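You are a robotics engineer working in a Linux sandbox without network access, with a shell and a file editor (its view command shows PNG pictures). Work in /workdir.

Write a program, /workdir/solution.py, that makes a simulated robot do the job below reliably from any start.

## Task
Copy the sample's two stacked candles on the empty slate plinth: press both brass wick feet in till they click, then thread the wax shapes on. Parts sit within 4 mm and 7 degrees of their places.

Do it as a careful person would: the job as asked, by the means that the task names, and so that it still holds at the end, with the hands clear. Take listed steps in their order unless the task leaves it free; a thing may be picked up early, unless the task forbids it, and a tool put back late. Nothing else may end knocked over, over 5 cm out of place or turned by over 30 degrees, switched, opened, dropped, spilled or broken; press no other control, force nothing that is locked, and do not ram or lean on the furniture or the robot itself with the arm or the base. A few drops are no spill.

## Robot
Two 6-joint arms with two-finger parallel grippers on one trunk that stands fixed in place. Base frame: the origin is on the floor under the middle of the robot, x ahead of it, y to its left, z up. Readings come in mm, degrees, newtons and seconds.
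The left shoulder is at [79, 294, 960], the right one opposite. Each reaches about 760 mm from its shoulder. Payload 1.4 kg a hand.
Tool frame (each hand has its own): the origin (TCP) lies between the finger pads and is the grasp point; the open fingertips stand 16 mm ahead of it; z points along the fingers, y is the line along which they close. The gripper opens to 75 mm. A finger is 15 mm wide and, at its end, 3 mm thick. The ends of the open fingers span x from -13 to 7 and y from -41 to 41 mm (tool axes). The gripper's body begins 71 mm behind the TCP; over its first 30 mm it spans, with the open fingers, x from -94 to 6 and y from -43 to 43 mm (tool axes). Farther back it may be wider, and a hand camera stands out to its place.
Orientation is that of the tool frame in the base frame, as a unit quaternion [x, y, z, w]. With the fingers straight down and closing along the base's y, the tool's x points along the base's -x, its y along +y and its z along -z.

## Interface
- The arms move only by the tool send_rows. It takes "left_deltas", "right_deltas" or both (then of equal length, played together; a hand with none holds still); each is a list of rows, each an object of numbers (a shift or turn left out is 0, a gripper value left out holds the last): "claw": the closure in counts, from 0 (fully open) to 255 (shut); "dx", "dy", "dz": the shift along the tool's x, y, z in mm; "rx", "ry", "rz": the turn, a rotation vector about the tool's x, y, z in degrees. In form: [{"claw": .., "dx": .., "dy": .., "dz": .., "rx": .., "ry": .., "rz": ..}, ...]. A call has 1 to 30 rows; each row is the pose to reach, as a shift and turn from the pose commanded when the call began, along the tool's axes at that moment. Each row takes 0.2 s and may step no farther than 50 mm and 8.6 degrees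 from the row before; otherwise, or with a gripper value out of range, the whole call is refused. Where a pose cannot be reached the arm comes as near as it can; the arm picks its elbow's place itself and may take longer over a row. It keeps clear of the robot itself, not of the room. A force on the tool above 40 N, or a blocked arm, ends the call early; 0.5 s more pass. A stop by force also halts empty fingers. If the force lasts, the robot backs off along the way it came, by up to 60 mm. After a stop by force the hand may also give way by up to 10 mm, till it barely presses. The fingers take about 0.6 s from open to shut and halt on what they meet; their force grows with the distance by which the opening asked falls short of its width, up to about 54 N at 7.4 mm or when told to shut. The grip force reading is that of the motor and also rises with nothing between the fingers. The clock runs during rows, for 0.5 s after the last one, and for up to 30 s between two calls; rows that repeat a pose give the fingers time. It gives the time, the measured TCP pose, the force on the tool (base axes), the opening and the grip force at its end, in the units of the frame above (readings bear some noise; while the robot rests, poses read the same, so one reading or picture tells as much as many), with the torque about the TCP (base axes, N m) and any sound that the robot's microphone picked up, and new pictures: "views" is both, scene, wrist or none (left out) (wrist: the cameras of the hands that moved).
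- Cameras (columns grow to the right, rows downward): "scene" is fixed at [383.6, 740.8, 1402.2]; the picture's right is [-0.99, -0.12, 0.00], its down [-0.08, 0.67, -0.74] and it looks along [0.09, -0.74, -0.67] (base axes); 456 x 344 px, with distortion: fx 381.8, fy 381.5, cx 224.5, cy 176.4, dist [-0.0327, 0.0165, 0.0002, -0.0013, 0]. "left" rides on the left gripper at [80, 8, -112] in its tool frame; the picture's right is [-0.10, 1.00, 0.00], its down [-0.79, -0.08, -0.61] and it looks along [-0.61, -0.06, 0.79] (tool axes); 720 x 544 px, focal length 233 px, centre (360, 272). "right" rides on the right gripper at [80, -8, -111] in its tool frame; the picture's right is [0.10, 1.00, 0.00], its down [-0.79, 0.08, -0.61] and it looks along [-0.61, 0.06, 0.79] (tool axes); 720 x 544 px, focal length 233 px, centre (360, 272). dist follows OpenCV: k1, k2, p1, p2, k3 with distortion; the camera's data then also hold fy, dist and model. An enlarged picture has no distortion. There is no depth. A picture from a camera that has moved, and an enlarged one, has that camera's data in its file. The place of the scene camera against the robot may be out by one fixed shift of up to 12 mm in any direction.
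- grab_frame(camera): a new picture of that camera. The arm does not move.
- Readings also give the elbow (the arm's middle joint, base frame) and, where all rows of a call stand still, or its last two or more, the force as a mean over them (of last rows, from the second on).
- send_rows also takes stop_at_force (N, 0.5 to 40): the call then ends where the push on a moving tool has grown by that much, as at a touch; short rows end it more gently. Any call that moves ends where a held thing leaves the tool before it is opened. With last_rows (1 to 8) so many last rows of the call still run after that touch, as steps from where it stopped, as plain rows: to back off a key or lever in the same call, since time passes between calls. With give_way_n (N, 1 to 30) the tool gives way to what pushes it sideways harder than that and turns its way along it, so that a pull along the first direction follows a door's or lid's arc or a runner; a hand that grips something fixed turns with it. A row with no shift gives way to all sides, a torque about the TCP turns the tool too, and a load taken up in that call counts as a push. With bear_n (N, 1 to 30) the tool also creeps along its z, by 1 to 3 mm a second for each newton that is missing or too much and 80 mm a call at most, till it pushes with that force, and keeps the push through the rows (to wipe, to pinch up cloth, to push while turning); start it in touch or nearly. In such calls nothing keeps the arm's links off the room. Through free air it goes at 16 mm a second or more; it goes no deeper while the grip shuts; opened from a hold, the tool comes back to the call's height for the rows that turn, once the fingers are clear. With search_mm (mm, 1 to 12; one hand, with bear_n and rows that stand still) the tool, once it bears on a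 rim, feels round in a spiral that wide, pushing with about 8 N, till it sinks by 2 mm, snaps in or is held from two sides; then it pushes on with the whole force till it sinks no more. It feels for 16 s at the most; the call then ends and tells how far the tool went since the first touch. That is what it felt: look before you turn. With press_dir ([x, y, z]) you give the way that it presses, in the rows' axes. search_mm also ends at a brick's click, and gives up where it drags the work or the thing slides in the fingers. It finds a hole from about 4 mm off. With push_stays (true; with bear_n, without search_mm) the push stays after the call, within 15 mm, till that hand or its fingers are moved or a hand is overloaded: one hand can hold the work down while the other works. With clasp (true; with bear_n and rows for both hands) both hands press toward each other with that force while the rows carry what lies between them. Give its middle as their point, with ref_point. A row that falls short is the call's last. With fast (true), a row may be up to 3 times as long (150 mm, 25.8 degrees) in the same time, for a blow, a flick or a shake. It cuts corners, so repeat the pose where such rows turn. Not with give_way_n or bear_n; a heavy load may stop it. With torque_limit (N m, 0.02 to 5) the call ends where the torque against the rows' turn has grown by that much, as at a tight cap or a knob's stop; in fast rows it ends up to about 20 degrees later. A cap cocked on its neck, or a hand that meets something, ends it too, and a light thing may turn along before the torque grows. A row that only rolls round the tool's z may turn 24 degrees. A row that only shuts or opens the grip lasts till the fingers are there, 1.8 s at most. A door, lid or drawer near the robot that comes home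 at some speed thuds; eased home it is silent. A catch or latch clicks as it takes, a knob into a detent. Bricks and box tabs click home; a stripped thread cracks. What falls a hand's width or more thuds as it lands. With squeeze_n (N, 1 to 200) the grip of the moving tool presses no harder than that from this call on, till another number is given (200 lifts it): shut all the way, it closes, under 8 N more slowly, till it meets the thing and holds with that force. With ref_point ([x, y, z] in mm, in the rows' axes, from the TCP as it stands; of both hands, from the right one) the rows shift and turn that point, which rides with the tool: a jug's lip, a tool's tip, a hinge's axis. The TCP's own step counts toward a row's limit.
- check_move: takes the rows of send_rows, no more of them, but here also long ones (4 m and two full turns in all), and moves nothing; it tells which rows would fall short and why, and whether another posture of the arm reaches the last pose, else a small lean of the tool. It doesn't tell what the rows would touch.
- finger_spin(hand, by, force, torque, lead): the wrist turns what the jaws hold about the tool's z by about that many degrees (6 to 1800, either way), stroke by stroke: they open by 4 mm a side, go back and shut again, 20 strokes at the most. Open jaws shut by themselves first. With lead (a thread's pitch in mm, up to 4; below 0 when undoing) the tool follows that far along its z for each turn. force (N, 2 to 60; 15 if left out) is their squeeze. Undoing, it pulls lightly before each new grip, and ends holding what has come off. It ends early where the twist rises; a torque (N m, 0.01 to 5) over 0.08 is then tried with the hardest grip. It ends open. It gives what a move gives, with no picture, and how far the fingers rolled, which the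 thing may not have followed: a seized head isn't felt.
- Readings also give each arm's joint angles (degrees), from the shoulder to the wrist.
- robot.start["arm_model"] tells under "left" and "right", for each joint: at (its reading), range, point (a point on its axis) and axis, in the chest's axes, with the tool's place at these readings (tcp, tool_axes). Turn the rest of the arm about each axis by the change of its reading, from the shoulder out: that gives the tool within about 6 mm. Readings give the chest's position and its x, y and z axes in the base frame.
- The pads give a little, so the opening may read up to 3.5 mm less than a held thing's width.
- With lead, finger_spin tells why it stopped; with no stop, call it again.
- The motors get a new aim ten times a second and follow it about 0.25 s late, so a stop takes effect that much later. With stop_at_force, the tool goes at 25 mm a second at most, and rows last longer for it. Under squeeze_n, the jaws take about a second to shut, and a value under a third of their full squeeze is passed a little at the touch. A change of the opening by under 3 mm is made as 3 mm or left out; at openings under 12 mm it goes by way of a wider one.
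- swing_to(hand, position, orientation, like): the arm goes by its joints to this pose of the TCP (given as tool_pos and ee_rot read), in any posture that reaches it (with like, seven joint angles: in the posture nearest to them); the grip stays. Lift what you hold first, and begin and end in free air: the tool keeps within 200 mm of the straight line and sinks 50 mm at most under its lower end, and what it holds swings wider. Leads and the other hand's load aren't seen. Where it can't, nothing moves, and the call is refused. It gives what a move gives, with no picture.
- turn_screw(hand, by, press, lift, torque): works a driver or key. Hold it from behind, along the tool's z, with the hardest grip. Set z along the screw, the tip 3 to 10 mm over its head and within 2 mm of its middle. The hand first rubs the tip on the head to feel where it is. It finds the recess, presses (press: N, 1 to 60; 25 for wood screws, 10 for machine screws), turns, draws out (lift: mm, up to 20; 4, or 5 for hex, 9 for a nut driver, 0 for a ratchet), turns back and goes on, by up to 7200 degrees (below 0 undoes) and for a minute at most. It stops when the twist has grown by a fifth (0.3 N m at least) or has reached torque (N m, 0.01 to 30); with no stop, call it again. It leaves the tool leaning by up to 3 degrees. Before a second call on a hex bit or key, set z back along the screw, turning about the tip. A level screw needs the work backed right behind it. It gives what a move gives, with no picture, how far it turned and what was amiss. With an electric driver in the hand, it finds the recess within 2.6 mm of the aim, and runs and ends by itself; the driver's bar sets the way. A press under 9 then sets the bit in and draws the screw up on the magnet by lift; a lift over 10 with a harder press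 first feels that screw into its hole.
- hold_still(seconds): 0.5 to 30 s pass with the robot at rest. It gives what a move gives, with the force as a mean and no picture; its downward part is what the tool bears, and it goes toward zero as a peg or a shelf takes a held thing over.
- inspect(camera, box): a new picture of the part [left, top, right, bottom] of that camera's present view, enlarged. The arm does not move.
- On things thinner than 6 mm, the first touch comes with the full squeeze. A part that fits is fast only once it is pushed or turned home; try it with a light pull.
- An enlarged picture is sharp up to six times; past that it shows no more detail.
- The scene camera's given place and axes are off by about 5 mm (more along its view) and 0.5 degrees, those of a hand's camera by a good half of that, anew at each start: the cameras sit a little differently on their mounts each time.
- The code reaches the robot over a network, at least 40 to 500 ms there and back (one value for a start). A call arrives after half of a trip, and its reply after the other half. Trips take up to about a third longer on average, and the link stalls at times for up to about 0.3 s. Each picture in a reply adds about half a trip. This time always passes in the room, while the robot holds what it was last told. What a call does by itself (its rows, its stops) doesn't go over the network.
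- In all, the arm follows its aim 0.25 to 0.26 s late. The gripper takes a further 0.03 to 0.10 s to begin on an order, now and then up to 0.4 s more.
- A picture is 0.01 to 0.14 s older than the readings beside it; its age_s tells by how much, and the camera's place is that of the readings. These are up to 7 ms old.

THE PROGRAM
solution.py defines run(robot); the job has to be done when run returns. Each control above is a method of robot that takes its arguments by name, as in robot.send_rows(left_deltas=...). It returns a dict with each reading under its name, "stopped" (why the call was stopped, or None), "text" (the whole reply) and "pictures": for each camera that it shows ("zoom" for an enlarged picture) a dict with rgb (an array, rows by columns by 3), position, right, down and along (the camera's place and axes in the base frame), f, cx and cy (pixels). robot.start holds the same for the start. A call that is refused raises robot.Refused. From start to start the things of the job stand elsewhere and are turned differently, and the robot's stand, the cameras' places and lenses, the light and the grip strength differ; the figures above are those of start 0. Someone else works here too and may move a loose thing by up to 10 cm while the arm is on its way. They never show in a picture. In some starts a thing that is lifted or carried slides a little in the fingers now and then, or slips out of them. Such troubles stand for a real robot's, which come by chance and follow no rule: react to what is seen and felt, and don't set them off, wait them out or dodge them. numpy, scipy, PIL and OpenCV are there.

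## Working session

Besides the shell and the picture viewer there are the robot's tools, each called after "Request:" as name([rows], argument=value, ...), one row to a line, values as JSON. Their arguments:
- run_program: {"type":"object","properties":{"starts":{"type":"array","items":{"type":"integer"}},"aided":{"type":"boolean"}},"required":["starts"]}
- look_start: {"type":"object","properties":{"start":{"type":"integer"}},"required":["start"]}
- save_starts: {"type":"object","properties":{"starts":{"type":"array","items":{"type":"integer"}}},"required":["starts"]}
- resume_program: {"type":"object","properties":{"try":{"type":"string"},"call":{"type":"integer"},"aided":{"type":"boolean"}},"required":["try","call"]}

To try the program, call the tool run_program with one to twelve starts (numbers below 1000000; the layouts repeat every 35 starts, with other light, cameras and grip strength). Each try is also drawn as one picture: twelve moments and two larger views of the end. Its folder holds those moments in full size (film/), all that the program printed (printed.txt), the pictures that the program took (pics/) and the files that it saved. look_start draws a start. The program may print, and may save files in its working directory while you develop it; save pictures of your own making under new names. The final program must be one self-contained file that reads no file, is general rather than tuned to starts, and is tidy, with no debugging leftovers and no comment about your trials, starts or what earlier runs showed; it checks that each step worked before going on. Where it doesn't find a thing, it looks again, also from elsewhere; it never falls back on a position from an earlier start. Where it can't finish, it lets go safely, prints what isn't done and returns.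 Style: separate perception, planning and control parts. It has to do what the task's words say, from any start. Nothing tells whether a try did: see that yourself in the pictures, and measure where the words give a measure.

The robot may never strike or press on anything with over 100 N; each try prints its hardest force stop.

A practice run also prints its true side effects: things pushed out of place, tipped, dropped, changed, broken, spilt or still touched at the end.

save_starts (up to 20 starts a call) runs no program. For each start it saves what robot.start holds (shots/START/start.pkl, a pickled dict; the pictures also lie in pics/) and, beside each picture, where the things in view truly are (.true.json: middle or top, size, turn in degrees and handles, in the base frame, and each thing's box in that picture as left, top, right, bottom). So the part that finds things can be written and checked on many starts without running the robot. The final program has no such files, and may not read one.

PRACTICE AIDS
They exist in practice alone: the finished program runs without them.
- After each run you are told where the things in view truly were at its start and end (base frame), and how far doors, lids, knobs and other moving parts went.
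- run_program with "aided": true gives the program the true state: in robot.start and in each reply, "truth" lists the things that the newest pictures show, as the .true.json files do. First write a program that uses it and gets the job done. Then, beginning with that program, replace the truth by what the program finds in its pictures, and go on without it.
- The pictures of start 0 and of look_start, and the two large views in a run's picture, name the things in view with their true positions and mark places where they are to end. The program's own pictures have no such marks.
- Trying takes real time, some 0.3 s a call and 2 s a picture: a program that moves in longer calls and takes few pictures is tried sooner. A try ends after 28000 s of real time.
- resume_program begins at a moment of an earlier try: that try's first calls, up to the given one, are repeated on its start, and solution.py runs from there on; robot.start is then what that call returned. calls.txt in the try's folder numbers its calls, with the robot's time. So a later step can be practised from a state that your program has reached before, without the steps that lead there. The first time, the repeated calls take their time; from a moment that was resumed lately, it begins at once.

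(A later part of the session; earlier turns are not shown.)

Request:
run_program(starts=[212,213,214,215,216,217,218,219,220,221,222,223])

```text
start 212: the program ran to its end; ended at 870 s after 453 calls; force stops 0; side effects: none; picture: runs/041_start212/film.png
truly, at the start (base frame, mm): empty slate plinth middle [473.0, 18.0, 750.0], turned -85.0 degrees; red wax disc middle [314.0, -5.0, 748.0], turned -116.0 degrees; cream wax rosette middle [391.0, 210.0, 749.0], turned -115.0 degrees; green wax saucer middle [404.0, -254.0, 751.0], turned 44.0 degrees; yellow wax disc middle [527.0, 434.0, 748.0], turned -49.0 degrees; pink wax rosette middle [262.0, -127.0, 749.0], turned -99.0 degrees; blue wax cone middle [556.0, 263.0, 753.0], turned -114.0 degrees; teal wax disc middle [357.0, 340.0, 748.0], turned -9.0 degrees; orange wax ball middle [437.0, -401.0, 755.0], turned 78.0 degrees; purple wax rosette middle [353.0, -101.0, 749.0], turned -98.0 degrees; cream wax saucer middle [525.0, 178.0, 751.0], turned 112.0 degrees; red wax ball middle [576.0, -119.0, 755.0], turned -112.0 degrees; footed wick middle [326.0, 116.0, 811.0], turned 26.0 degrees; footed wick middle [245.0, -262.0, 811.0], turned 179.0 degrees
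truly, at the end (base frame, mm): empty slate plinth middle [473.0, 18.0, 750.0], turned -85.0 degrees; red wax disc middle [468.0, 71.0, 777.0], turned 43.0 degrees; cream wax rosette middle [468.0, 71.0, 794.0], turned -17.0 degrees; green wax saucer middle [468.0, 70.0, 814.0], turned 15.0 degrees; yellow wax disc middle [468.0, 70.0, 833.0], turned -69.0 degrees; pink wax rosette middle [468.0, 70.0, 850.0], turned -62.0 degrees; blue wax cone middle [468.0, 70.0, 872.0], turned -143.0 degrees; teal wax disc middle [477.0, -33.0, 777.0], turned -68.0 degrees; orange wax ball middle [477.0, -34.0, 800.0], turned 134.0 degrees; purple wax rosette middle [478.0, -34.0, 824.0], turned -107.0 degrees; cream wax saucer middle [478.0, -33.0, 844.0], turned 146.0 degrees; red wax ball middle [477.0, -34.0, 870.0], turned -112.0 degrees; footed wick middle [468.0, 70.0, 826.0], turned 1.0 degrees; footed wick middle [477.0, -33.0, 826.0], turned -134.0 degrees
Trying again: the cream saucer is not where it was.

start 213: the program ran to its end; ended at 913 s after 522 calls; force stops 0; side effects: none; picture: runs/041_start213/film.png
truly, at the start (base frame, mm): empty slate plinth middle [577.0, 156.0, 750.0], turned -175.0 degrees; red wax disc middle [503.0, -358.0, 748.0], turned -102.0 degrees; cream wax rosette middle [352.0, 136.0, 749.0], turned -101.0 degrees; green wax saucer middle [292.0, -104.0, 751.0], turned 149.0 degrees; yellow wax disc middle [305.0, 5.0, 748.0], turned -11.0 degrees; pink wax rosette middle [465.0, -183.0, 749.0], turned -94.0 degrees; blue wax cone middle [326.0, 325.0, 753.0], turned 169.0 degrees; teal wax disc middle [455.0, 263.0, 748.0], turned 174.0 degrees; orange wax ball middle [380.0, -129.0, 755.0], turned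 149.0 degrees; purple wax rosette middle [327.0, -282.0, 749.0], turned -60.0 degrees; cream wax saucer middle [506.0, -12.0, 751.0], turned 153.0 degrees; red wax ball middle [619.0, -258.0, 755.0], turned 85.0 degrees; footed wick middle [583.0, -175.0, 811.0], turned -94.0 degrees; footed wick middle [304.0, -188.0, 811.0], turned 159.0 degrees
truly, at the end (base frame, mm): empty slate plinth middle [576.0, 156.0, 750.0], turned -175.0 degrees; red wax disc middle [628.0, 161.0, 777.0], turned -92.0 degrees; cream wax rosette middle [628.0, 161.0, 794.0], turned -62.0 degrees; green wax saucer middle [627.0, 160.0, 814.0], turned -139.0 degrees; yellow wax disc middle [628.0, 161.0, 833.0], turned 40.0 degrees; pink wax rosette middle [628.0, 161.0, 850.0], turned -62.0 degrees; blue wax cone middle [627.0, 161.0, 872.0], turned 70.0 degrees; teal wax disc middle [524.0, 151.0, 777.0], turned 15.0 degrees; orange wax ball middle [525.0, 151.0, 800.0], turned 179.0 degrees; purple wax rosette middle [524.0, 151.0, 824.0], turned 5.0 degrees; cream wax saucer middle [524.0, 152.0, 844.0], turned 173.0 degrees; red wax ball middle [524.0, 150.0, 870.0], turned 125.0 degrees; footed wick middle [628.0, 161.0, 826.0], turned -135.0 degrees; footed wick middle [525.0, 151.0, 826.0], turned -163.0 degrees

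start 214: the program ran to its end; ended at 856 s after 483 calls; force stops 0; side effects: none; picture: runs/041_start214/film.png
truly, at the start (base frame, mm): empty slate plinth middle [570.0, 37.0, 750.0], turned 94.0 degrees; red wax disc middle [356.0, -200.0, 748.0], turned 100.0 degrees; cream wax rosette middle [287.0, 253.0, 749.0], turned -121.0 degrees; green wax saucer middle [376.0, 15.0, 751.0], turned 50.0 degrees; yellow wax disc middle [406.0, 350.0, 748.0], turned -5.0 degrees; pink wax rosette middle [460.0, -23.0, 749.0], turned -120.0 degrees; blue wax cone middle [386.0, 156.0, 753.0], turned 56.0 degrees; teal wax disc middle [538.0, 453.0, 748.0], turned -133.0 degrees; orange wax ball middle [333.0, -327.0, 755.0], turned -24.0 degrees; purple wax rosette middle [435.0, -137.0, 749.0], turned -58.0 degrees; cream wax saucer middle [583.0, 338.0, 751.0], turned -129.0 degrees; red wax ball middle [513.0, -139.0, 755.0], turned -111.0 degrees; footed wick middle [519.0, 221.0, 811.0], turned -41.0 degrees; footed wick middle [462.0, -313.0, 811.0], turned 28.0 degrees; sample sign middle [683.0, -127.0, 766.0], turned -100.0 degrees
truly, at the end (base frame, mm): empty slate plinth middle [570.0, 37.0, 750.0], turned 94.0 degrees; red wax disc middle [573.0, -15.0, 777.0], turned 172.0 degrees; cream wax rosette middle [573.0, -16.0, 794.0], turned 162.0 degrees; green wax saucer middle [573.0, -15.0, 814.0], turned 30.0 degrees; yellow wax disc middle [573.0, -15.0, 833.0], turned -55.0 degrees; pink wax rosette middle [573.0, -14.0, 850.0], turned -132.0 degrees; blue wax cone middle [573.0, -15.0, 872.0], turned 36.0 degrees; teal wax disc middle [567.0, 89.0, 777.0], turned -154.0 degrees; orange wax ball middle [566.0,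 89.0, 800.0], turned 36.0 degrees; purple wax rosette middle [566.0, 90.0, 824.0], turned -41.0 degrees; cream wax saucer middle [566.0, 89.0, 844.0], turned -149.0 degrees; red wax ball middle [566.0, 89.0, 870.0], turned -87.0 degrees; footed wick middle [567.0, 89.0, 826.0], turned -47.0 degrees; footed wick middle [573.0, -15.0, 826.0], turned 105.0 degrees

start 215: the program ran to its end; ended at 936 s after 421 calls; force stops 0; side effects: none; picture: runs/041_start215/film.png
truly, at the start (base frame, mm): empty slate plinth middle [397.0, -20.0, 750.0], turned -24.0 degrees; red wax disc middle [321.0, -263.0, 748.0], turned -74.0 degrees; cream wax rosette middle [413.0, 206.0, 749.0], turned -56.0 degrees; green wax saucer middle [224.0, -349.0, 751.0], turned -31.0 degrees; yellow wax disc middle [522.0, 416.0, 748.0], turned -28.0 degrees; pink wax rosette middle [222.0, -102.0, 749.0], turned -88.0 degrees; blue wax cone middle [291.0, 305.0, 753.0], turned -151.0 degrees; teal wax disc middle [352.0, 392.0, 748.0], turned -167.0 degrees; orange wax ball middle [479.0, -300.0, 755.0], turned 111.0 degrees; purple wax rosette middle [350.0, -149.0, 749.0], turned -82.0 degrees; cream wax saucer middle [204.0, -21.0, 751.0], turned -131.0 degrees; red wax ball middle [305.0, -370.0, 755.0], turned -150.0 degrees; footed wick middle [394.0, 125.0, 811.0], turned -37.0 degrees; footed wick middle [452.0, -228.0, 811.0], turned -94.0 degrees; sample sign middle [666.0, -173.0, 766.0], turned -100.0 degrees; finished sample middle [643.0, 47.0, 818.0], turned -94.0 degrees
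truly, at the end (base frame, mm): empty slate plinth middle [397.0, -20.0, 750.0], turned -24.0 degrees; red wax disc middle [349.0, 2.0, 777.0], turned 56.0 degrees; cream wax rosette middle [349.0, 2.0, 794.0], turned 157.0 degrees; green wax saucer middle [349.0, 2.0, 814.0], turned 119.0 degrees; yellow wax disc middle [349.0, 2.0, 833.0], turned -88.0 degrees; pink wax rosette middle [349.0, 2.0, 850.0], turned 88.0 degrees; blue wax cone middle [349.0, 2.0, 872.0], turned 89.0 degrees; teal wax disc middle [445.0, -40.0, 777.0], turned -117.0 degrees; orange wax ball middle [444.0, -41.0, 800.0], turned 91.0 degrees; purple wax rosette middle [444.0, -40.0, 824.0], turned -24.0 degrees; cream wax saucer middle [444.0, -42.0, 844.0], turned 128.0 degrees; red wax ball middle [444.0, -41.0, 870.0], turned 150.0 degrees; footed wick middle [350.0, 2.0, 826.0], turned -39.0 degrees; footed wick middle [445.0, -41.0, 826.0], turned -80.0 degrees

start 216: the program ran to its end; ended at 795 s after 451 calls; force stops 0; side effects: none; picture: runs/041_start216/film.png
truly, at the start (base frame, mm): empty slate plinth middle [480.0, -69.0, 750.0], turned -151.0 degrees; red wax disc middle [415.0, -371.0, 748.0], turned -136.0 degrees; cream wax rosette middle [316.0, 199.0, 749.0], turned -100.0 degrees; green wax saucer middle [265.0, -327.0, 751.0], turned -145.0 degrees; yellow wax disc middle [265.0, 344.0, 748.0], turned 164.0 degrees; pink wax rosette middle [297.0, -244.0, 749.0], turned -120.0 degrees; blue wax cone middle [278.0, 60.0, 753.0], turned 84.0 degrees; teal wax disc middle [293.0, -115.0, 748.0], turned 103.0 degrees; orange wax ball middle [393.0, -520.0, 755.0], turned -149.0 degrees; purple wax rosette middle [380.0, -227.0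, 749.0], turned -86.0 degrees; cream wax saucer middle [412.0, 270.0, 751.0], turned 95.0 degrees; red wax ball middle [584.0, -264.0, 755.0], turned 31.0 degrees; footed wick middle [439.0, 106.0, 811.0], turned -129.0 degrees; footed wick middle [482.0, -208.0, 811.0], turned 116.0 degrees; sample sign middle [708.0, -195.0, 766.0], turned -109.0 degrees; finished sample middle [692.0, 24.0, 818.0], turned -93.0 degrees
truly, at the end (base frame, mm): empty slate plinth middle [480.0, -69.0, 750.0], turned -151.0 degrees; red wax disc middle [525.0, -44.0, 777.0], turned -36.0 degrees; cream wax rosette middle [525.0, -44.0, 794.0], turned -61.0 degrees; green wax saucer middle [525.0, -44.0, 814.0], turned -114.0 degrees; yellow wax disc middle [525.0, -44.0, 833.0], turned 34.0 degrees; pink wax rosette middle [525.0, -44.0, 850.0], turned -107.0 degrees; blue wax cone middle [525.0, -45.0, 872.0], turned 45.0 degrees; teal wax disc middle [434.0, -94.0, 777.0], turned 144.0 degrees; orange wax ball middle [434.0, -94.0, 800.0], turned -30.0 degrees; purple wax rosette middle [435.0, -94.0, 824.0], turned -83.0 degrees; cream wax saucer middle [434.0, -93.0, 844.0], turned 84.0 degrees; red wax ball middle [434.0, -94.0, 870.0], turned 51.0 degrees; footed wick middle [526.0, -44.0, 826.0], turned -141.0 degrees; footed wick middle [435.0, -94.0, 826.0], turned 131.0 degrees

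start 217: the program ran to its end; ended at 819 s after 453 calls; force stops 0; side effects: none; picture: runs/041_start217/film.png
truly, at the start (base frame, mm): empty slate plinth middle [456.0, -85.0, 750.0], turned -172.0 degrees; red wax disc middle [488.0, -463.0, 748.0], turned 58.0 degrees; cream wax rosette middle [429.0, 51.0, 749.0], turned -95.0 degrees; green wax saucer middle [658.0, -256.0, 751.0], turned 10.0 degrees; yellow wax disc middle [643.0, 22.0, 748.0], turned -138.0 degrees; pink wax rosette middle [333.0, -265.0, 749.0], turned -108.0 degrees; blue wax cone middle [328.0, 99.0, 753.0], turned -28.0 degrees; teal wax disc middle [431.0, 214.0, 748.0], turned -34.0 degrees; orange wax ball middle [612.0, -62.0, 755.0], turned -141.0 degrees; purple wax rosette middle [410.0, -224.0, 749.0], turned -75.0 degrees; cream wax saucer middle [628.0, 234.0, 751.0], turned -7.0 degrees; red wax ball middle [481.0, -285.0, 755.0], turned -17.0 degrees; footed wick middle [507.0, 121.0, 811.0], turned -18.0 degrees; footed wick middle [335.0, -353.0, 811.0], turned 160.0 degrees
truly, at the end (base frame, mm): empty slate plinth middle [455.0, -84.0, 750.0], turned -172.0 degrees; red wax disc middle [506.0, -78.0, 777.0], turned 68.0 degrees; cream wax rosette middle [507.0, -77.0, 794.0], turned 31.0 degrees; green wax saucer middle [506.0, -77.0, 814.0], turned 71.0 degrees; yellow wax disc middle [507.0, -76.0, 833.0], turned 175.0 degrees; pink wax rosette middle [506.0, -76.0, 850.0], turned 167.0 degrees; blue wax cone middle [507.0, -78.0, 872.0], turned -58.0 degrees; teal wax disc middle [404.0, -93.0, 777.0], turned -175.0 degrees; orange wax ball middle [404.0, -93.0, 800.0], turned -132.0 degrees; purple wax rosette middle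 [403.0, -92.0, 824.0], turned -81.0 degrees; cream wax saucer middle [403.0, -92.0, 844.0], turned -47.0 degrees; red wax ball middle [403.0, -92.0, 870.0], turned 14.0 degrees; footed wick middle [507.0, -77.0, 826.0], turned -57.0 degrees

start 218: the program ran to its end; ended at 965 s after 486 calls; force stops 0; side effects: none; picture: runs/041_start218/film.png
truly, at the start (base frame, mm): empty slate plinth middle [371.0, 10.0, 750.0], turned -7.0 degrees; red wax disc middle [420.0, -415.0, 748.0], turned 116.0 degrees; cream wax rosette middle [308.0, 208.0, 749.0], turned -74.0 degrees; green wax saucer middle [475.0, -313.0, 751.0], turned 155.0 degrees; yellow wax disc middle [390.0, 127.0, 748.0], turned -54.0 degrees; pink wax rosette middle [322.0, -94.0, 749.0], turned -83.0 degrees; blue wax cone middle [615.0, 162.0, 753.0], turned -68.0 degrees; teal wax disc middle [530.0, 48.0, 748.0], turned 31.0 degrees; orange wax ball middle [497.0, -244.0, 755.0], turned -97.0 degrees; purple wax rosette middle [426.0, -127.0, 749.0], turned -84.0 degrees; cream wax saucer middle [418.0, 333.0, 751.0], turned -162.0 degrees; red wax ball middle [612.0, -222.0, 755.0], turned 93.0 degrees; footed wick middle [506.0, 272.0, 811.0], turned -4.0 degrees; footed wick middle [527.0, -89.0, 811.0], turned 62.0 degrees; finished sample middle [740.0, 224.0, 818.0], turned -63.0 degrees; sample sign middle [679.0, -67.0, 766.0], turned -95.0 degrees
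truly, at the end (base frame, mm): empty slate plinth middle [371.0, 10.0, 750.0], turned -7.0 degrees; red wax disc middle [318.0, 16.0, 777.0], turned -52.0 degrees; cream wax rosette middle [319.0, 15.0, 794.0], turned 174.0 degrees; green wax saucer middle [319.0, 15.0, 814.0], turned -37.0 degrees; yellow wax disc middle [319.0, 16.0, 833.0], turned -24.0 degrees; pink wax rosette middle [319.0, 16.0, 850.0], turned -141.0 degrees; blue wax cone middle [318.0, 15.0, 872.0], turned -175.0 degrees; teal wax disc middle [422.0, 5.0, 777.0], turned 22.0 degrees; orange wax ball middle [422.0, 4.0, 800.0], turned 132.0 degrees; purple wax rosette middle [422.0, 4.0, 824.0], turned -74.0 degrees; cream wax saucer middle [422.0, 4.0, 844.0], turned 158.0 degrees; red wax ball middle [422.0, 4.0, 870.0], turned 122.0 degrees; footed wick middle [319.0, 16.0, 826.0], turned -62.0 degrees; footed wick middle [422.0, 4.0, 826.0], turned 67.0 degrees
Trying again: stopped in row 11 (right hand): the held thing left the tool; the commanded pose is now the measured one.

start 219: the program ran to its end; ended at 846 s after 487 calls; force stops 0; side effects: none; picture: runs/041_start219/film.png
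truly, at the start (base frame, mm): empty slate plinth middle [480.0, 165.0, 750.0], turned 176.0 degrees; red wax disc middle [577.0, -136.0, 748.0], turned -139.0 degrees; cream wax rosette middle [382.0, 298.0, 749.0], turned -95.0 degrees; green wax saucer middle [576.0, 43.0, 751.0], turned -150.0 degrees; yellow wax disc middle [406.0, 391.0, 748.0], turned -142.0 degrees; pink wax rosette middle [333.0, -71.0, 749.0], turned -96.0 degrees; blue wax cone middle [448.0, 307.0, 753.0], turned -85.0 degrees; teal wax disc middle [558.0, 389.0, 748.0], turned 44.0 degrees; orange wax ball middle [443.0, 17.0, 755.0], turned -13.0 degrees; purple wax rosette middle [442.0, -63.0, 749.0], turned -74.0 degrees; cream wax saucer middle [314.0, 175.0, 751.0], turned -168.0 degrees; red wax ball middle [591.0, -250.0, 755.0], turned -67.0 degrees; footed wick middle [354.0, 473.0, 811.0], turned 22.0 degrees; footed wick middle [498.0, -318.0, 811.0], turned 65.0 degrees
truly, at the end (base frame, mm): empty slate plinth middle [480.0, 164.0, 750.0], turned 176.0 degrees; red wax disc middle [532.0, 160.0, 777.0], turned -169.0 degrees; cream wax rosette middle [531.0, 160.0, 794.0], turned -5.0 degrees; green wax saucer middle [531.0, 160.0, 814.0], turned -139.0 degrees; yellow wax disc middle [532.0, 159.0, 833.0], turned -173.0 degrees; pink wax rosette middle [532.0, 160.0, 850.0], turned -72.0 degrees; blue wax cone middle [532.0, 160.0, 872.0], turned -105.0 degrees; teal wax disc middle [428.0, 167.0, 777.0], turned -176.0 degrees; orange wax ball middle [428.0, 168.0, 800.0], turned -32.0 degrees; purple wax rosette middle [428.0, 168.0, 824.0], turned -72.0 degrees; cream wax saucer middle [429.0, 168.0, 844.0], turned -158.0 degrees; red wax ball middle [427.0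, 168.0, 870.0], turned -28.0 degrees; footed wick middle [428.0, 168.0, 826.0], turned -8.0 degrees; footed wick middle [532.0, 160.0, 826.0], turned 115.0 degrees
Trying again: stopped in row 7 (left hand): the held thing left the tool; the commanded pose is now the measured one.

start 220: the program ran to its end; ended at 983 s after 473 calls; force stops 0; side effects: none; picture: runs/041_start220/film.png
truly, at the start (base frame, mm): empty slate plinth middle [430.0, 70.0, 750.0], turned -90.0 degrees; red wax disc middle [591.0, -308.0, 748.0], turned -122.0 degrees; cream wax rosette middle [360.0, 308.0, 749.0], turned -56.0 degrees; green wax saucer middle [329.0, -224.0, 751.0], turned -65.0 degrees; yellow wax disc middle [385.0, 393.0, 748.0], turned 170.0 degrees; pink wax rosette middle [302.0, -62.0, 749.0], turned -65.0 degrees; blue wax cone middle [651.0, 27.0, 753.0], turned 128.0 degrees; teal wax disc middle [461.0, 327.0, 748.0], turned 4.0 degrees; orange wax ball middle [535.0, 107.0, 755.0], turned 176.0 degrees; purple wax rosette middle [494.0, -112.0, 749.0], turned -86.0 degrees; cream wax saucer middle [449.0, 236.0, 751.0], turned 125.0 degrees; red wax ball middle [299.0, -339.0, 755.0], turned -131.0 degrees; footed wick middle [570.0, 177.0, 811.0], turned -90.0 degrees; footed wick middle [311.0, 109.0, 811.0], turned -75.0 degrees; finished sample middle [687.0, 202.0, 818.0], turned -86.0 degrees; sample sign middle [628.0, -139.0, 766.0], turned -85.0 degrees
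truly, at the end (base frame, mm): empty slate plinth middle [430.0, 70.0, 750.0], turned -90.0 degrees; red wax disc middle [429.0, 122.0, 777.0], turned -22.0 degrees; cream wax rosette middle [430.0, 122.0, 794.0], turned 44.0 degrees; green wax saucer middle [429.0, 123.0, 814.0], turned -35.0 degrees; yellow wax disc middle [430.0, 123.0, 833.0], turned 140.0 degrees; pink wax rosette middle [430.0, 123.0, 850.0], turned -45.0 degrees; blue wax cone middle [429.0, 122.0, 872.0], turned 59.0 degrees; teal wax disc middle [430.0, 18.0, 777.0], turned -146.0 degrees; orange wax ball middle [430.0, 18.0, 800.0], turned -54.0 degrees; purple wax rosette middle [429.0, 18.0, 824.0], turned -68.0 degrees; cream wax saucer middle [429.0, 18.0, 844.0], turned 46.0 degrees; red wax ball middle [429.0, 18.0, 870.0], turned 169.0 degrees; footed wick middle [430.0, 122.0, 826.0], turned -152.0 degrees; footed wick middle [430.0, 18.0, 826.0], turned -115.0 degrees
Trying again: something holds the hand back.

start 221: the program ran to its end; ended at 886 s after 494 calls; force stops 0; side effects: none; picture: runs/041_start221/film.png
truly, at the start (base frame, mm): empty slate plinth middle [504.0, 84.0, 750.0], turned -92.0 degrees; red wax disc middle [614.0, 102.0, 748.0], turned 68.0 degrees; cream wax rosette middle [414.0, 252.0, 749.0], turned -104.0 degrees; green wax saucer middle [345.0, -349.0, 751.0], turned -45.0 degrees; yellow wax disc middle [492.0, 265.0, 748.0], turned -10.0 degrees; pink wax rosette middle [386.0, -6.0, 749.0], turned -94.0 degrees; blue wax cone middle [699.0, 373.0, 753.0], turned 136.0 degrees; teal wax disc middle [368.0, 466.0, 748.0], turned -95.0 degrees; orange wax ball middle [418.0, -284.0, 755.0], turned 9.0 degrees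; purple wax rosette middle [475.0, -80.0, 749.0], turned -88.0 degrees; cream wax saucer middle [349.0, 161.0, 751.0], turned 148.0 degrees; red wax ball middle [614.0, -222.0, 755.0], turned 135.0 degrees; footed wick middle [368.0, 332.0, 811.0], turned -172.0 degrees; footed wick middle [555.0, -139.0, 811.0], turned 63.0 degrees
truly, at the end (base frame, mm): empty slate plinth middle [503.0, 84.0, 750.0], turned -92.0 degrees; red wax disc middle [506.0, 136.0, 777.0], turned 128.0 degrees; cream wax rosette middle [505.0, 137.0, 794.0], turned -25.0 degrees; green wax saucer middle [506.0, 137.0, 814.0], turned 85.0 degrees; yellow wax disc middle [505.0, 136.0, 833.0], turned -21.0 degrees; pink wax rosette middle [506.0, 137.0, 850.0], turned -48.0 degrees; blue wax cone middle [505.0, 137.0, 872.0], turned 66.0 degrees; teal wax disc middle [501.0, 32.0, 777.0], turned 65.0 degrees; orange wax ball middle [500.0, 32.0, 800.0], turned 99.0 degrees; purple wax rosette middle [501.0, 32.0, 824.0], turned -92.0 degrees; cream wax saucer middle [501.0, 32.0, 844.0], turned 78.0 degrees; red wax ball middle [501.0, 32.0, 870.0], turned 168.0 degrees; footed wick middle [505.0, 136.0, 826.0], turned 81.0 degrees; footed wick middle [501.0, 33.0, 826.0], turned 82.0 degrees
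Trying again: something holds the hand back.

start 222: the program ran to its end; ended at 860 s after 471 calls; force stops 0; side effects: none; picture: runs/041_start222/film.png
truly, at the start (base frame, mm): empty slate plinth middle [581.0, -136.0, 750.0], turned -57.0 degrees; red wax disc middle [409.0, -614.0, 748.0], turned 2.0 degrees; cream wax rosette middle [345.0, 47.0, 749.0], turned -109.0 degrees; green wax saucer middle [368.0, -54.0, 751.0], turned 102.0 degrees; yellow wax disc middle [590.0, 255.0, 748.0], turned 92.0 degrees; pink wax rosette middle [395.0, -226.0, 749.0], turned -124.0 degrees; blue wax cone middle [336.0, 249.0, 753.0], turned -39.0 degrees; teal wax disc middle [428.0, 206.0, 748.0], turned 173.0 degrees; orange wax ball middle [672.0, -415.0, 755.0], turned -52.0 degrees; purple wax rosette middle [483.0, -342.0, 749.0], turned -87.0 degrees; cream wax saucer middle [621.0, 26.0, 751.0], turned -123.0 degrees; red wax ball middle [370.0, -337.0, 755.0], turned -155.0 degrees; footed wick middle [315.0, -211.0, 811.0], turned -79.0 degrees; footed wick middle [390.0, -491.0, 811.0], turned -39.0 degrees
truly, at the end (base frame, mm): empty slate plinth middle [581.0, -136.0, 750.0], turned -57.0 degrees; red wax disc middle [552.0, -92.0, 777.0], turned 102.0 degrees; cream wax rosette middle [552.0, -92.0, 794.0], turned -102.0 degrees; green wax saucer middle [552.0, -92.0, 814.0], turned 155.0 degrees; yellow wax disc middle [552.0, -91.0, 833.0], turned 52.0 degrees; pink wax rosette middle [552.0, -92.0, 850.0], turned -102.0 degrees; blue wax cone middle [552.0, -93.0, 872.0], turned -129.0 degrees; teal wax disc middle [608.0, -179.0, 777.0], turned 127.0 degrees; orange wax ball middle [608.0, -179.0, 800.0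], turned -19.0 degrees; purple wax rosette middle [609.0, -179.0, 824.0], turned -57.0 degrees; cream wax saucer middle [609.0, -179.0, 844.0], turned -104.0 degrees; red wax ball middle [608.0, -179.0, 870.0], turned -66.0 degrees; footed wick middle [553.0, -92.0, 826.0], turned 89.0 degrees; footed wick middle [609.0, -179.0, 826.0], turned -59.0 degrees
Trying again: the cream rosette is not where it was.

start 223: the program ran to its end; ended at 977 s after 480 calls; force stops 0; side effects: none; picture: runs/041_start223/film.png
truly, at the start (base frame, mm): empty slate plinth middle [486.0, 78.0, 750.0], turned 101.0 degrees; red wax disc middle [490.0, -278.0, 748.0], turned 149.0 degrees; cream wax rosette middle [380.0, 244.0, 749.0], turned -62.0 degrees; green wax saucer middle [351.0, -28.0, 751.0], turned 52.0 degrees; yellow wax disc middle [296.0, 146.0, 748.0], turned -26.0 degrees; pink wax rosette middle [437.0, -179.0, 749.0], turned -82.0 degrees; blue wax cone middle [424.0, 489.0, 753.0], turned -28.0 degrees; teal wax disc middle [569.0, 371.0, 748.0], turned -23.0 degrees; orange wax ball middle [409.0, -251.0, 755.0], turned 55.0 degrees; purple wax rosette middle [458.0, -86.0, 749.0], turned -94.0 degrees; cream wax saucer middle [585.0, -111.0, 751.0], turned -3.0 degrees; red wax ball middle [438.0, -366.0, 755.0], turned 109.0 degrees; footed wick middle [685.0, 54.0, 811.0], turned -113.0 degrees; footed wick middle [630.0, 138.0, 811.0], turned 3.0 degrees
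truly, at the end (base frame, mm): empty slate plinth middle [486.0, 78.0, 750.0], turned 101.0 degrees; red wax disc middle [496.0, 26.0, 777.0], turned -152.0 degrees; cream wax rosette middle [496.0, 26.0, 794.0], turned -101.0 degrees; green wax saucer middle [495.0, 27.0, 814.0], turned 113.0 degrees; yellow wax disc middle [496.0, 26.0, 833.0], turned -156.0 degrees; pink wax rosette middle [495.0, 26.0, 850.0], turned -56.0 degrees; blue wax cone middle [496.0, 27.0, 872.0], turned -87.0 degrees; teal wax disc middle [475.0, 129.0, 777.0], turned 147.0 degrees; orange wax ball middle [476.0, 128.0, 800.0], turned 24.0 degrees; purple wax rosette middle [475.0, 128.0, 824.0], turned -124.0 degrees; cream wax saucer middle [476.0, 128.0, 844.0], turned 11.0 degrees; red wax ball middle [476.0, 128.0, 870.0], turned 178.0 degrees; footed wick middle [496.0, 27.0, 826.0], turned -104.0 degrees; footed wick middle [476.0, 129.0, 826.0], turned 3.0 degrees
Trying again: stopped in row 7 (right hand): the held thing left the tool; the commanded pose is now the measured one.
```

```bash
cd /workdir; md5sum solution.py solution_041.py; wc -l solution.py; ls runs | tail -14; ls runs/041_start217; cat runs/041_start217/printed.txt | tail -30
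```

```text
99ec4b5d347c0e0849226b913a3900f4  solution.py
99ec4b5d347c0e0849226b913a3900f4  solution_041.py
2289 solution.py
040_start126
040_start127
041_start212
041_start213
041_start214
041_start215
041_start216
041_start217
041_start218
041_start219
041_start220
041_start221
041_start222
041_start223
calls.txt
film
film.png
pics
printed.txt
solution.py
```

View /workdir/runs/041_start217/film.png

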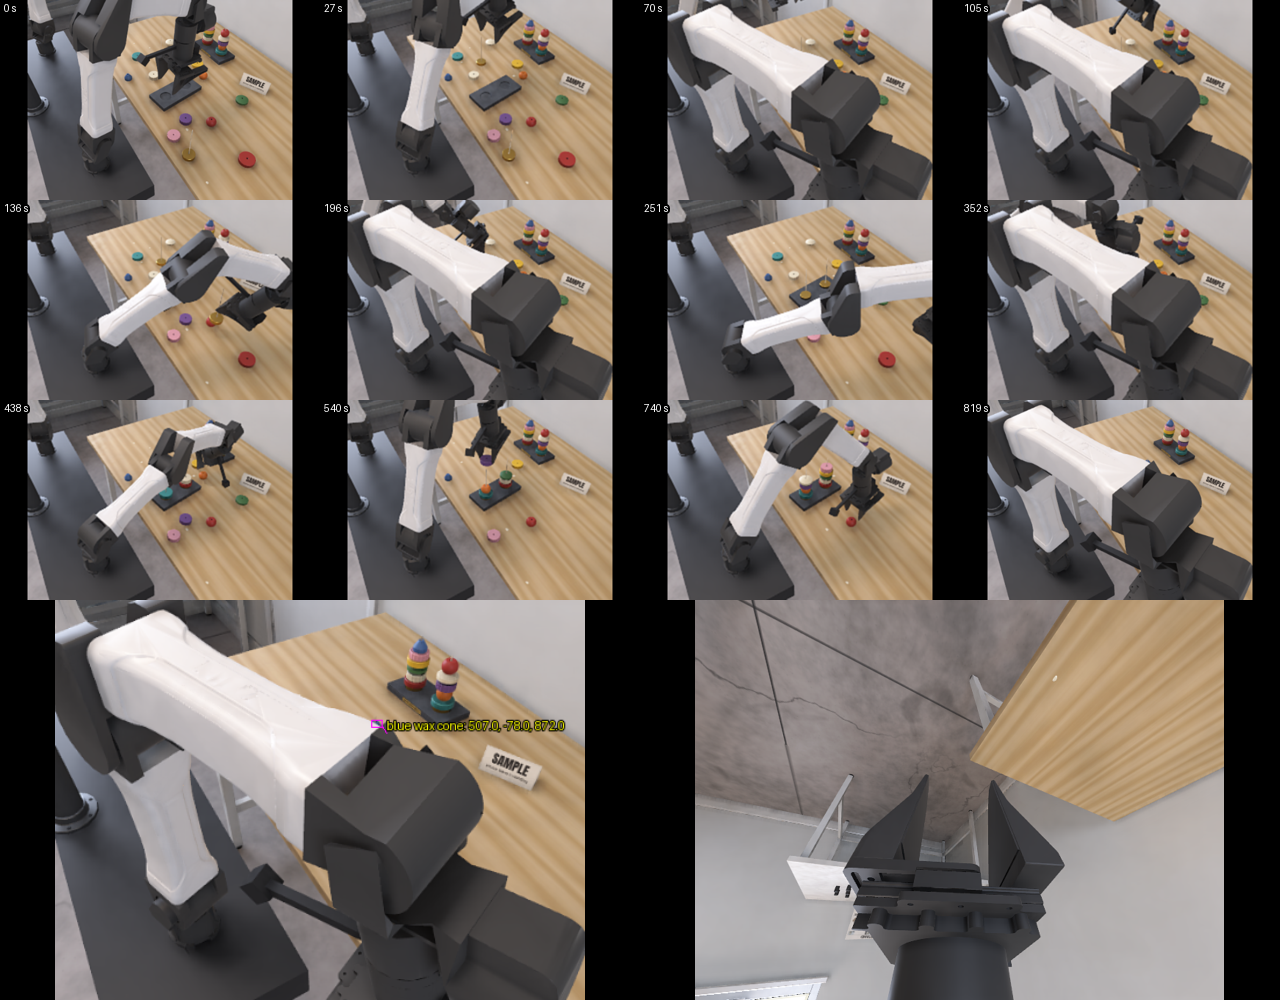

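```bash
cd /workdir; ls runs/041_start217/pics | tail -12; tail -8 runs/041_start217/calls.txt | cut -c1-250; for s in 212 213 214 215 216 217 218 219 220 221 222 223; do echo "$s clicks: $(grep -ci click runs/041_start$s/calls.txt)  printed: $(wc -l < runs/041_start$s/printed.txt)"; cat runs/041_start$s/printed.txt; done
```

```text
475_zoom.json
475_zoom.png
485_zoom.json
485_zoom.png
486_zoom.json
486_zoom.png
489_zoom.json
489_zoom.png
490_zoom.json
490_zoom.png
500_zoom.json
500_zoom.png
446 802.3 s send_rows
447 804.3 s send_rows
448 806.4 s send_rows
449 807.8 s send_rows
450 809.2 s send_rows
451 809.4 s inspect
452 816.2 s send_rows
453 819.3 s send_rows
212 clicks: 0  printed: 1
Trying again: the cream saucer is not where it was.
213 clicks: 0  printed: 0
214 clicks: 0  printed: 0
215 clicks: 0  printed: 0
216 clicks: 0  printed: 0
217 clicks: 0  printed: 0
218 clicks: 0  printed: 1
Trying again: stopped in row 11 (right hand): the held thing left the tool; the commanded pose is now the measured one.
219 clicks: 0  printed: 1
Trying again: stopped in row 7 (left hand): the held thing left the tool; the commanded pose is now the measured one.
220 clicks: 0  printed: 1
Trying again: something holds the hand back.
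221 clicks: 0  printed: 1
Trying again: something holds the hand back.
222 clicks: 0  printed: 1
Trying again: the cream rosette is not where it was.
223 clicks: 0  printed: 1
Trying again: stopped in row 7 (right hand): the held thing left the tool; the commanded pose is now the measured one.
```

```bash
cd /workdir; python3 - <<'E'
import cv2, glob, numpy as np
ims=[]
for s in range(212,224):
    f=sorted(glob.glob(f'runs/041_start{s}/pics/*.png'))[-1]
    im=cv2.imread(f)
    h,w=im.shape[:2]
    k=min(400/w,330/h)
    im=cv2.resize(im,(int(w*k),int(h*k)),interpolation=cv2.INTER_AREA)
    c=np.zeros((330,400,3),np.uint8); c[:im.shape[0],:im.shape[1]]=im
    cv2.putText(c,str(s),(5,20),0,0.7,(0,255,255),2)
    ims.append(c)
m=np.vstack([np.hstack(ims[i:i+4]) for i in (0,4,8)])
cv2.imwrite('/tmp/last041.png',m)
E
```

```text
(no output)
```

View /tmp/last041.png

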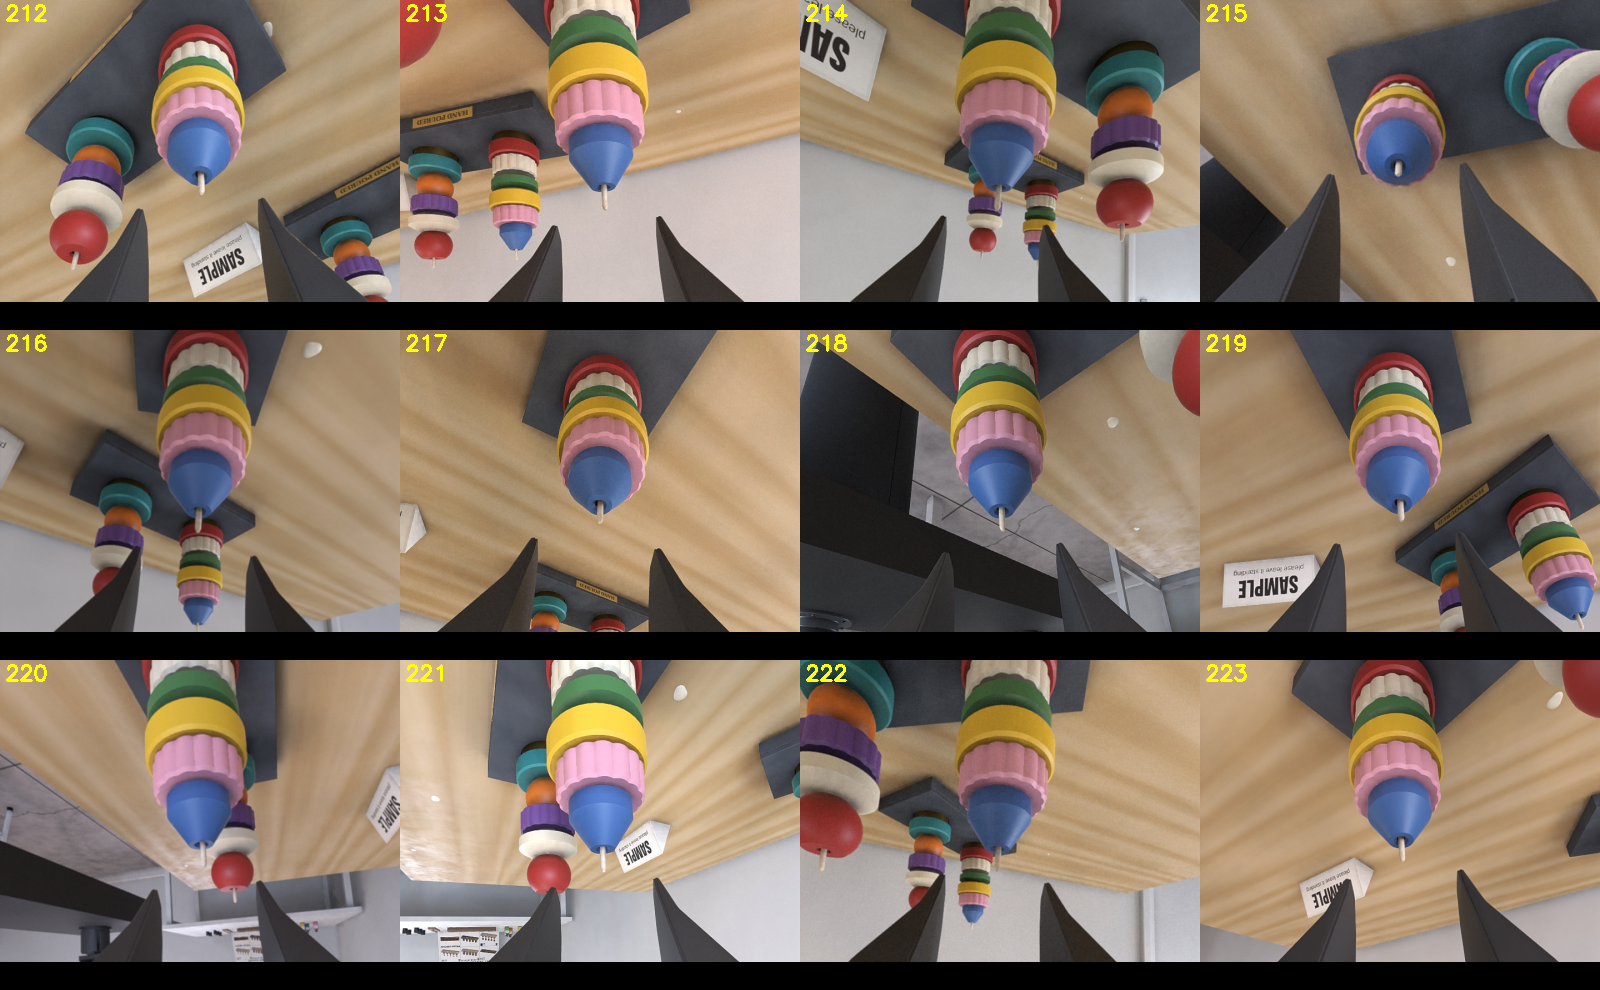

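```bash
cd /workdir; python3 - <<'E'
import cv2, glob, numpy as np
ims=[]
for f in sorted(glob.glob('runs/041_start217/pics/*.png'))[-16:-4]:
    im=cv2.imread(f)
    h,w=im.shape[:2]
    k=min(400/w,305/h)
    im=cv2.resize(im,(int(w*k),int(h*k)),interpolation=cv2.INTER_AREA)
    c=np.zeros((305,400,3),np.uint8); c[:im.shape[0],:im.shape[1]]=im
    cv2.putText(c,f.split('/')[-1],(5,20),0,0.6,(0,255,255),2)
    ims.append(c)
m=np.vstack([np.hstack(ims[i:i+4]) for i in (0,4,8)])
cv2.imwrite('/tmp/last217.png',m)
E
grep -n "holds the hand back" -B22 -A4 solution.py | head -80
```

```text
1793-
1794-    def follow(self, poses, pace=ROW_SHIFT, opening=None, force=0.0):
1795-        """Go through poses, by at most pace mm a row, and come to rest at the last."""
1796-        aims = [self._aim_for(pose, -force * UP) for pose in (*poses, poses[-1])]
1797-        self._send(aims, pace, opening)
1798-
1799-    def settle(self, goal, pace=15, tolerance=1.0):
1800-        """Go to a pose, and correct until the TCP lies within tolerance of it."""
1801-
1802-        def miss():
1803-            return norm((goal - self.pose)[:3, 3] * (1, 1, 0.6))
1804-
1805-        self.follow([goal], pace)
1806-        allowance = 18  # to correct more would be to press on something
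1807-        for _ in range(6):
1808-            if tolerance < miss() < allowance:
1809-                allowance -= miss()
1810-                self.trim += 0.45 * (self.estimate.joints_at(self.side, goal) - self.joints)
1811-                self._send([self._aim_for(goal)])
1812-        if miss() > tolerance + 2.7:
1813-            self.trim[:] = 0
1814-            self.follow([self.pose])
1815:            raise Blocked("something holds the hand back")
1816-
1817-    def push(self, pose, forces):
1818-        """Press down at a pose with one force after another."""
1819-        self._send([self._aim_for(pose, -force * UP) for force in forces])
```

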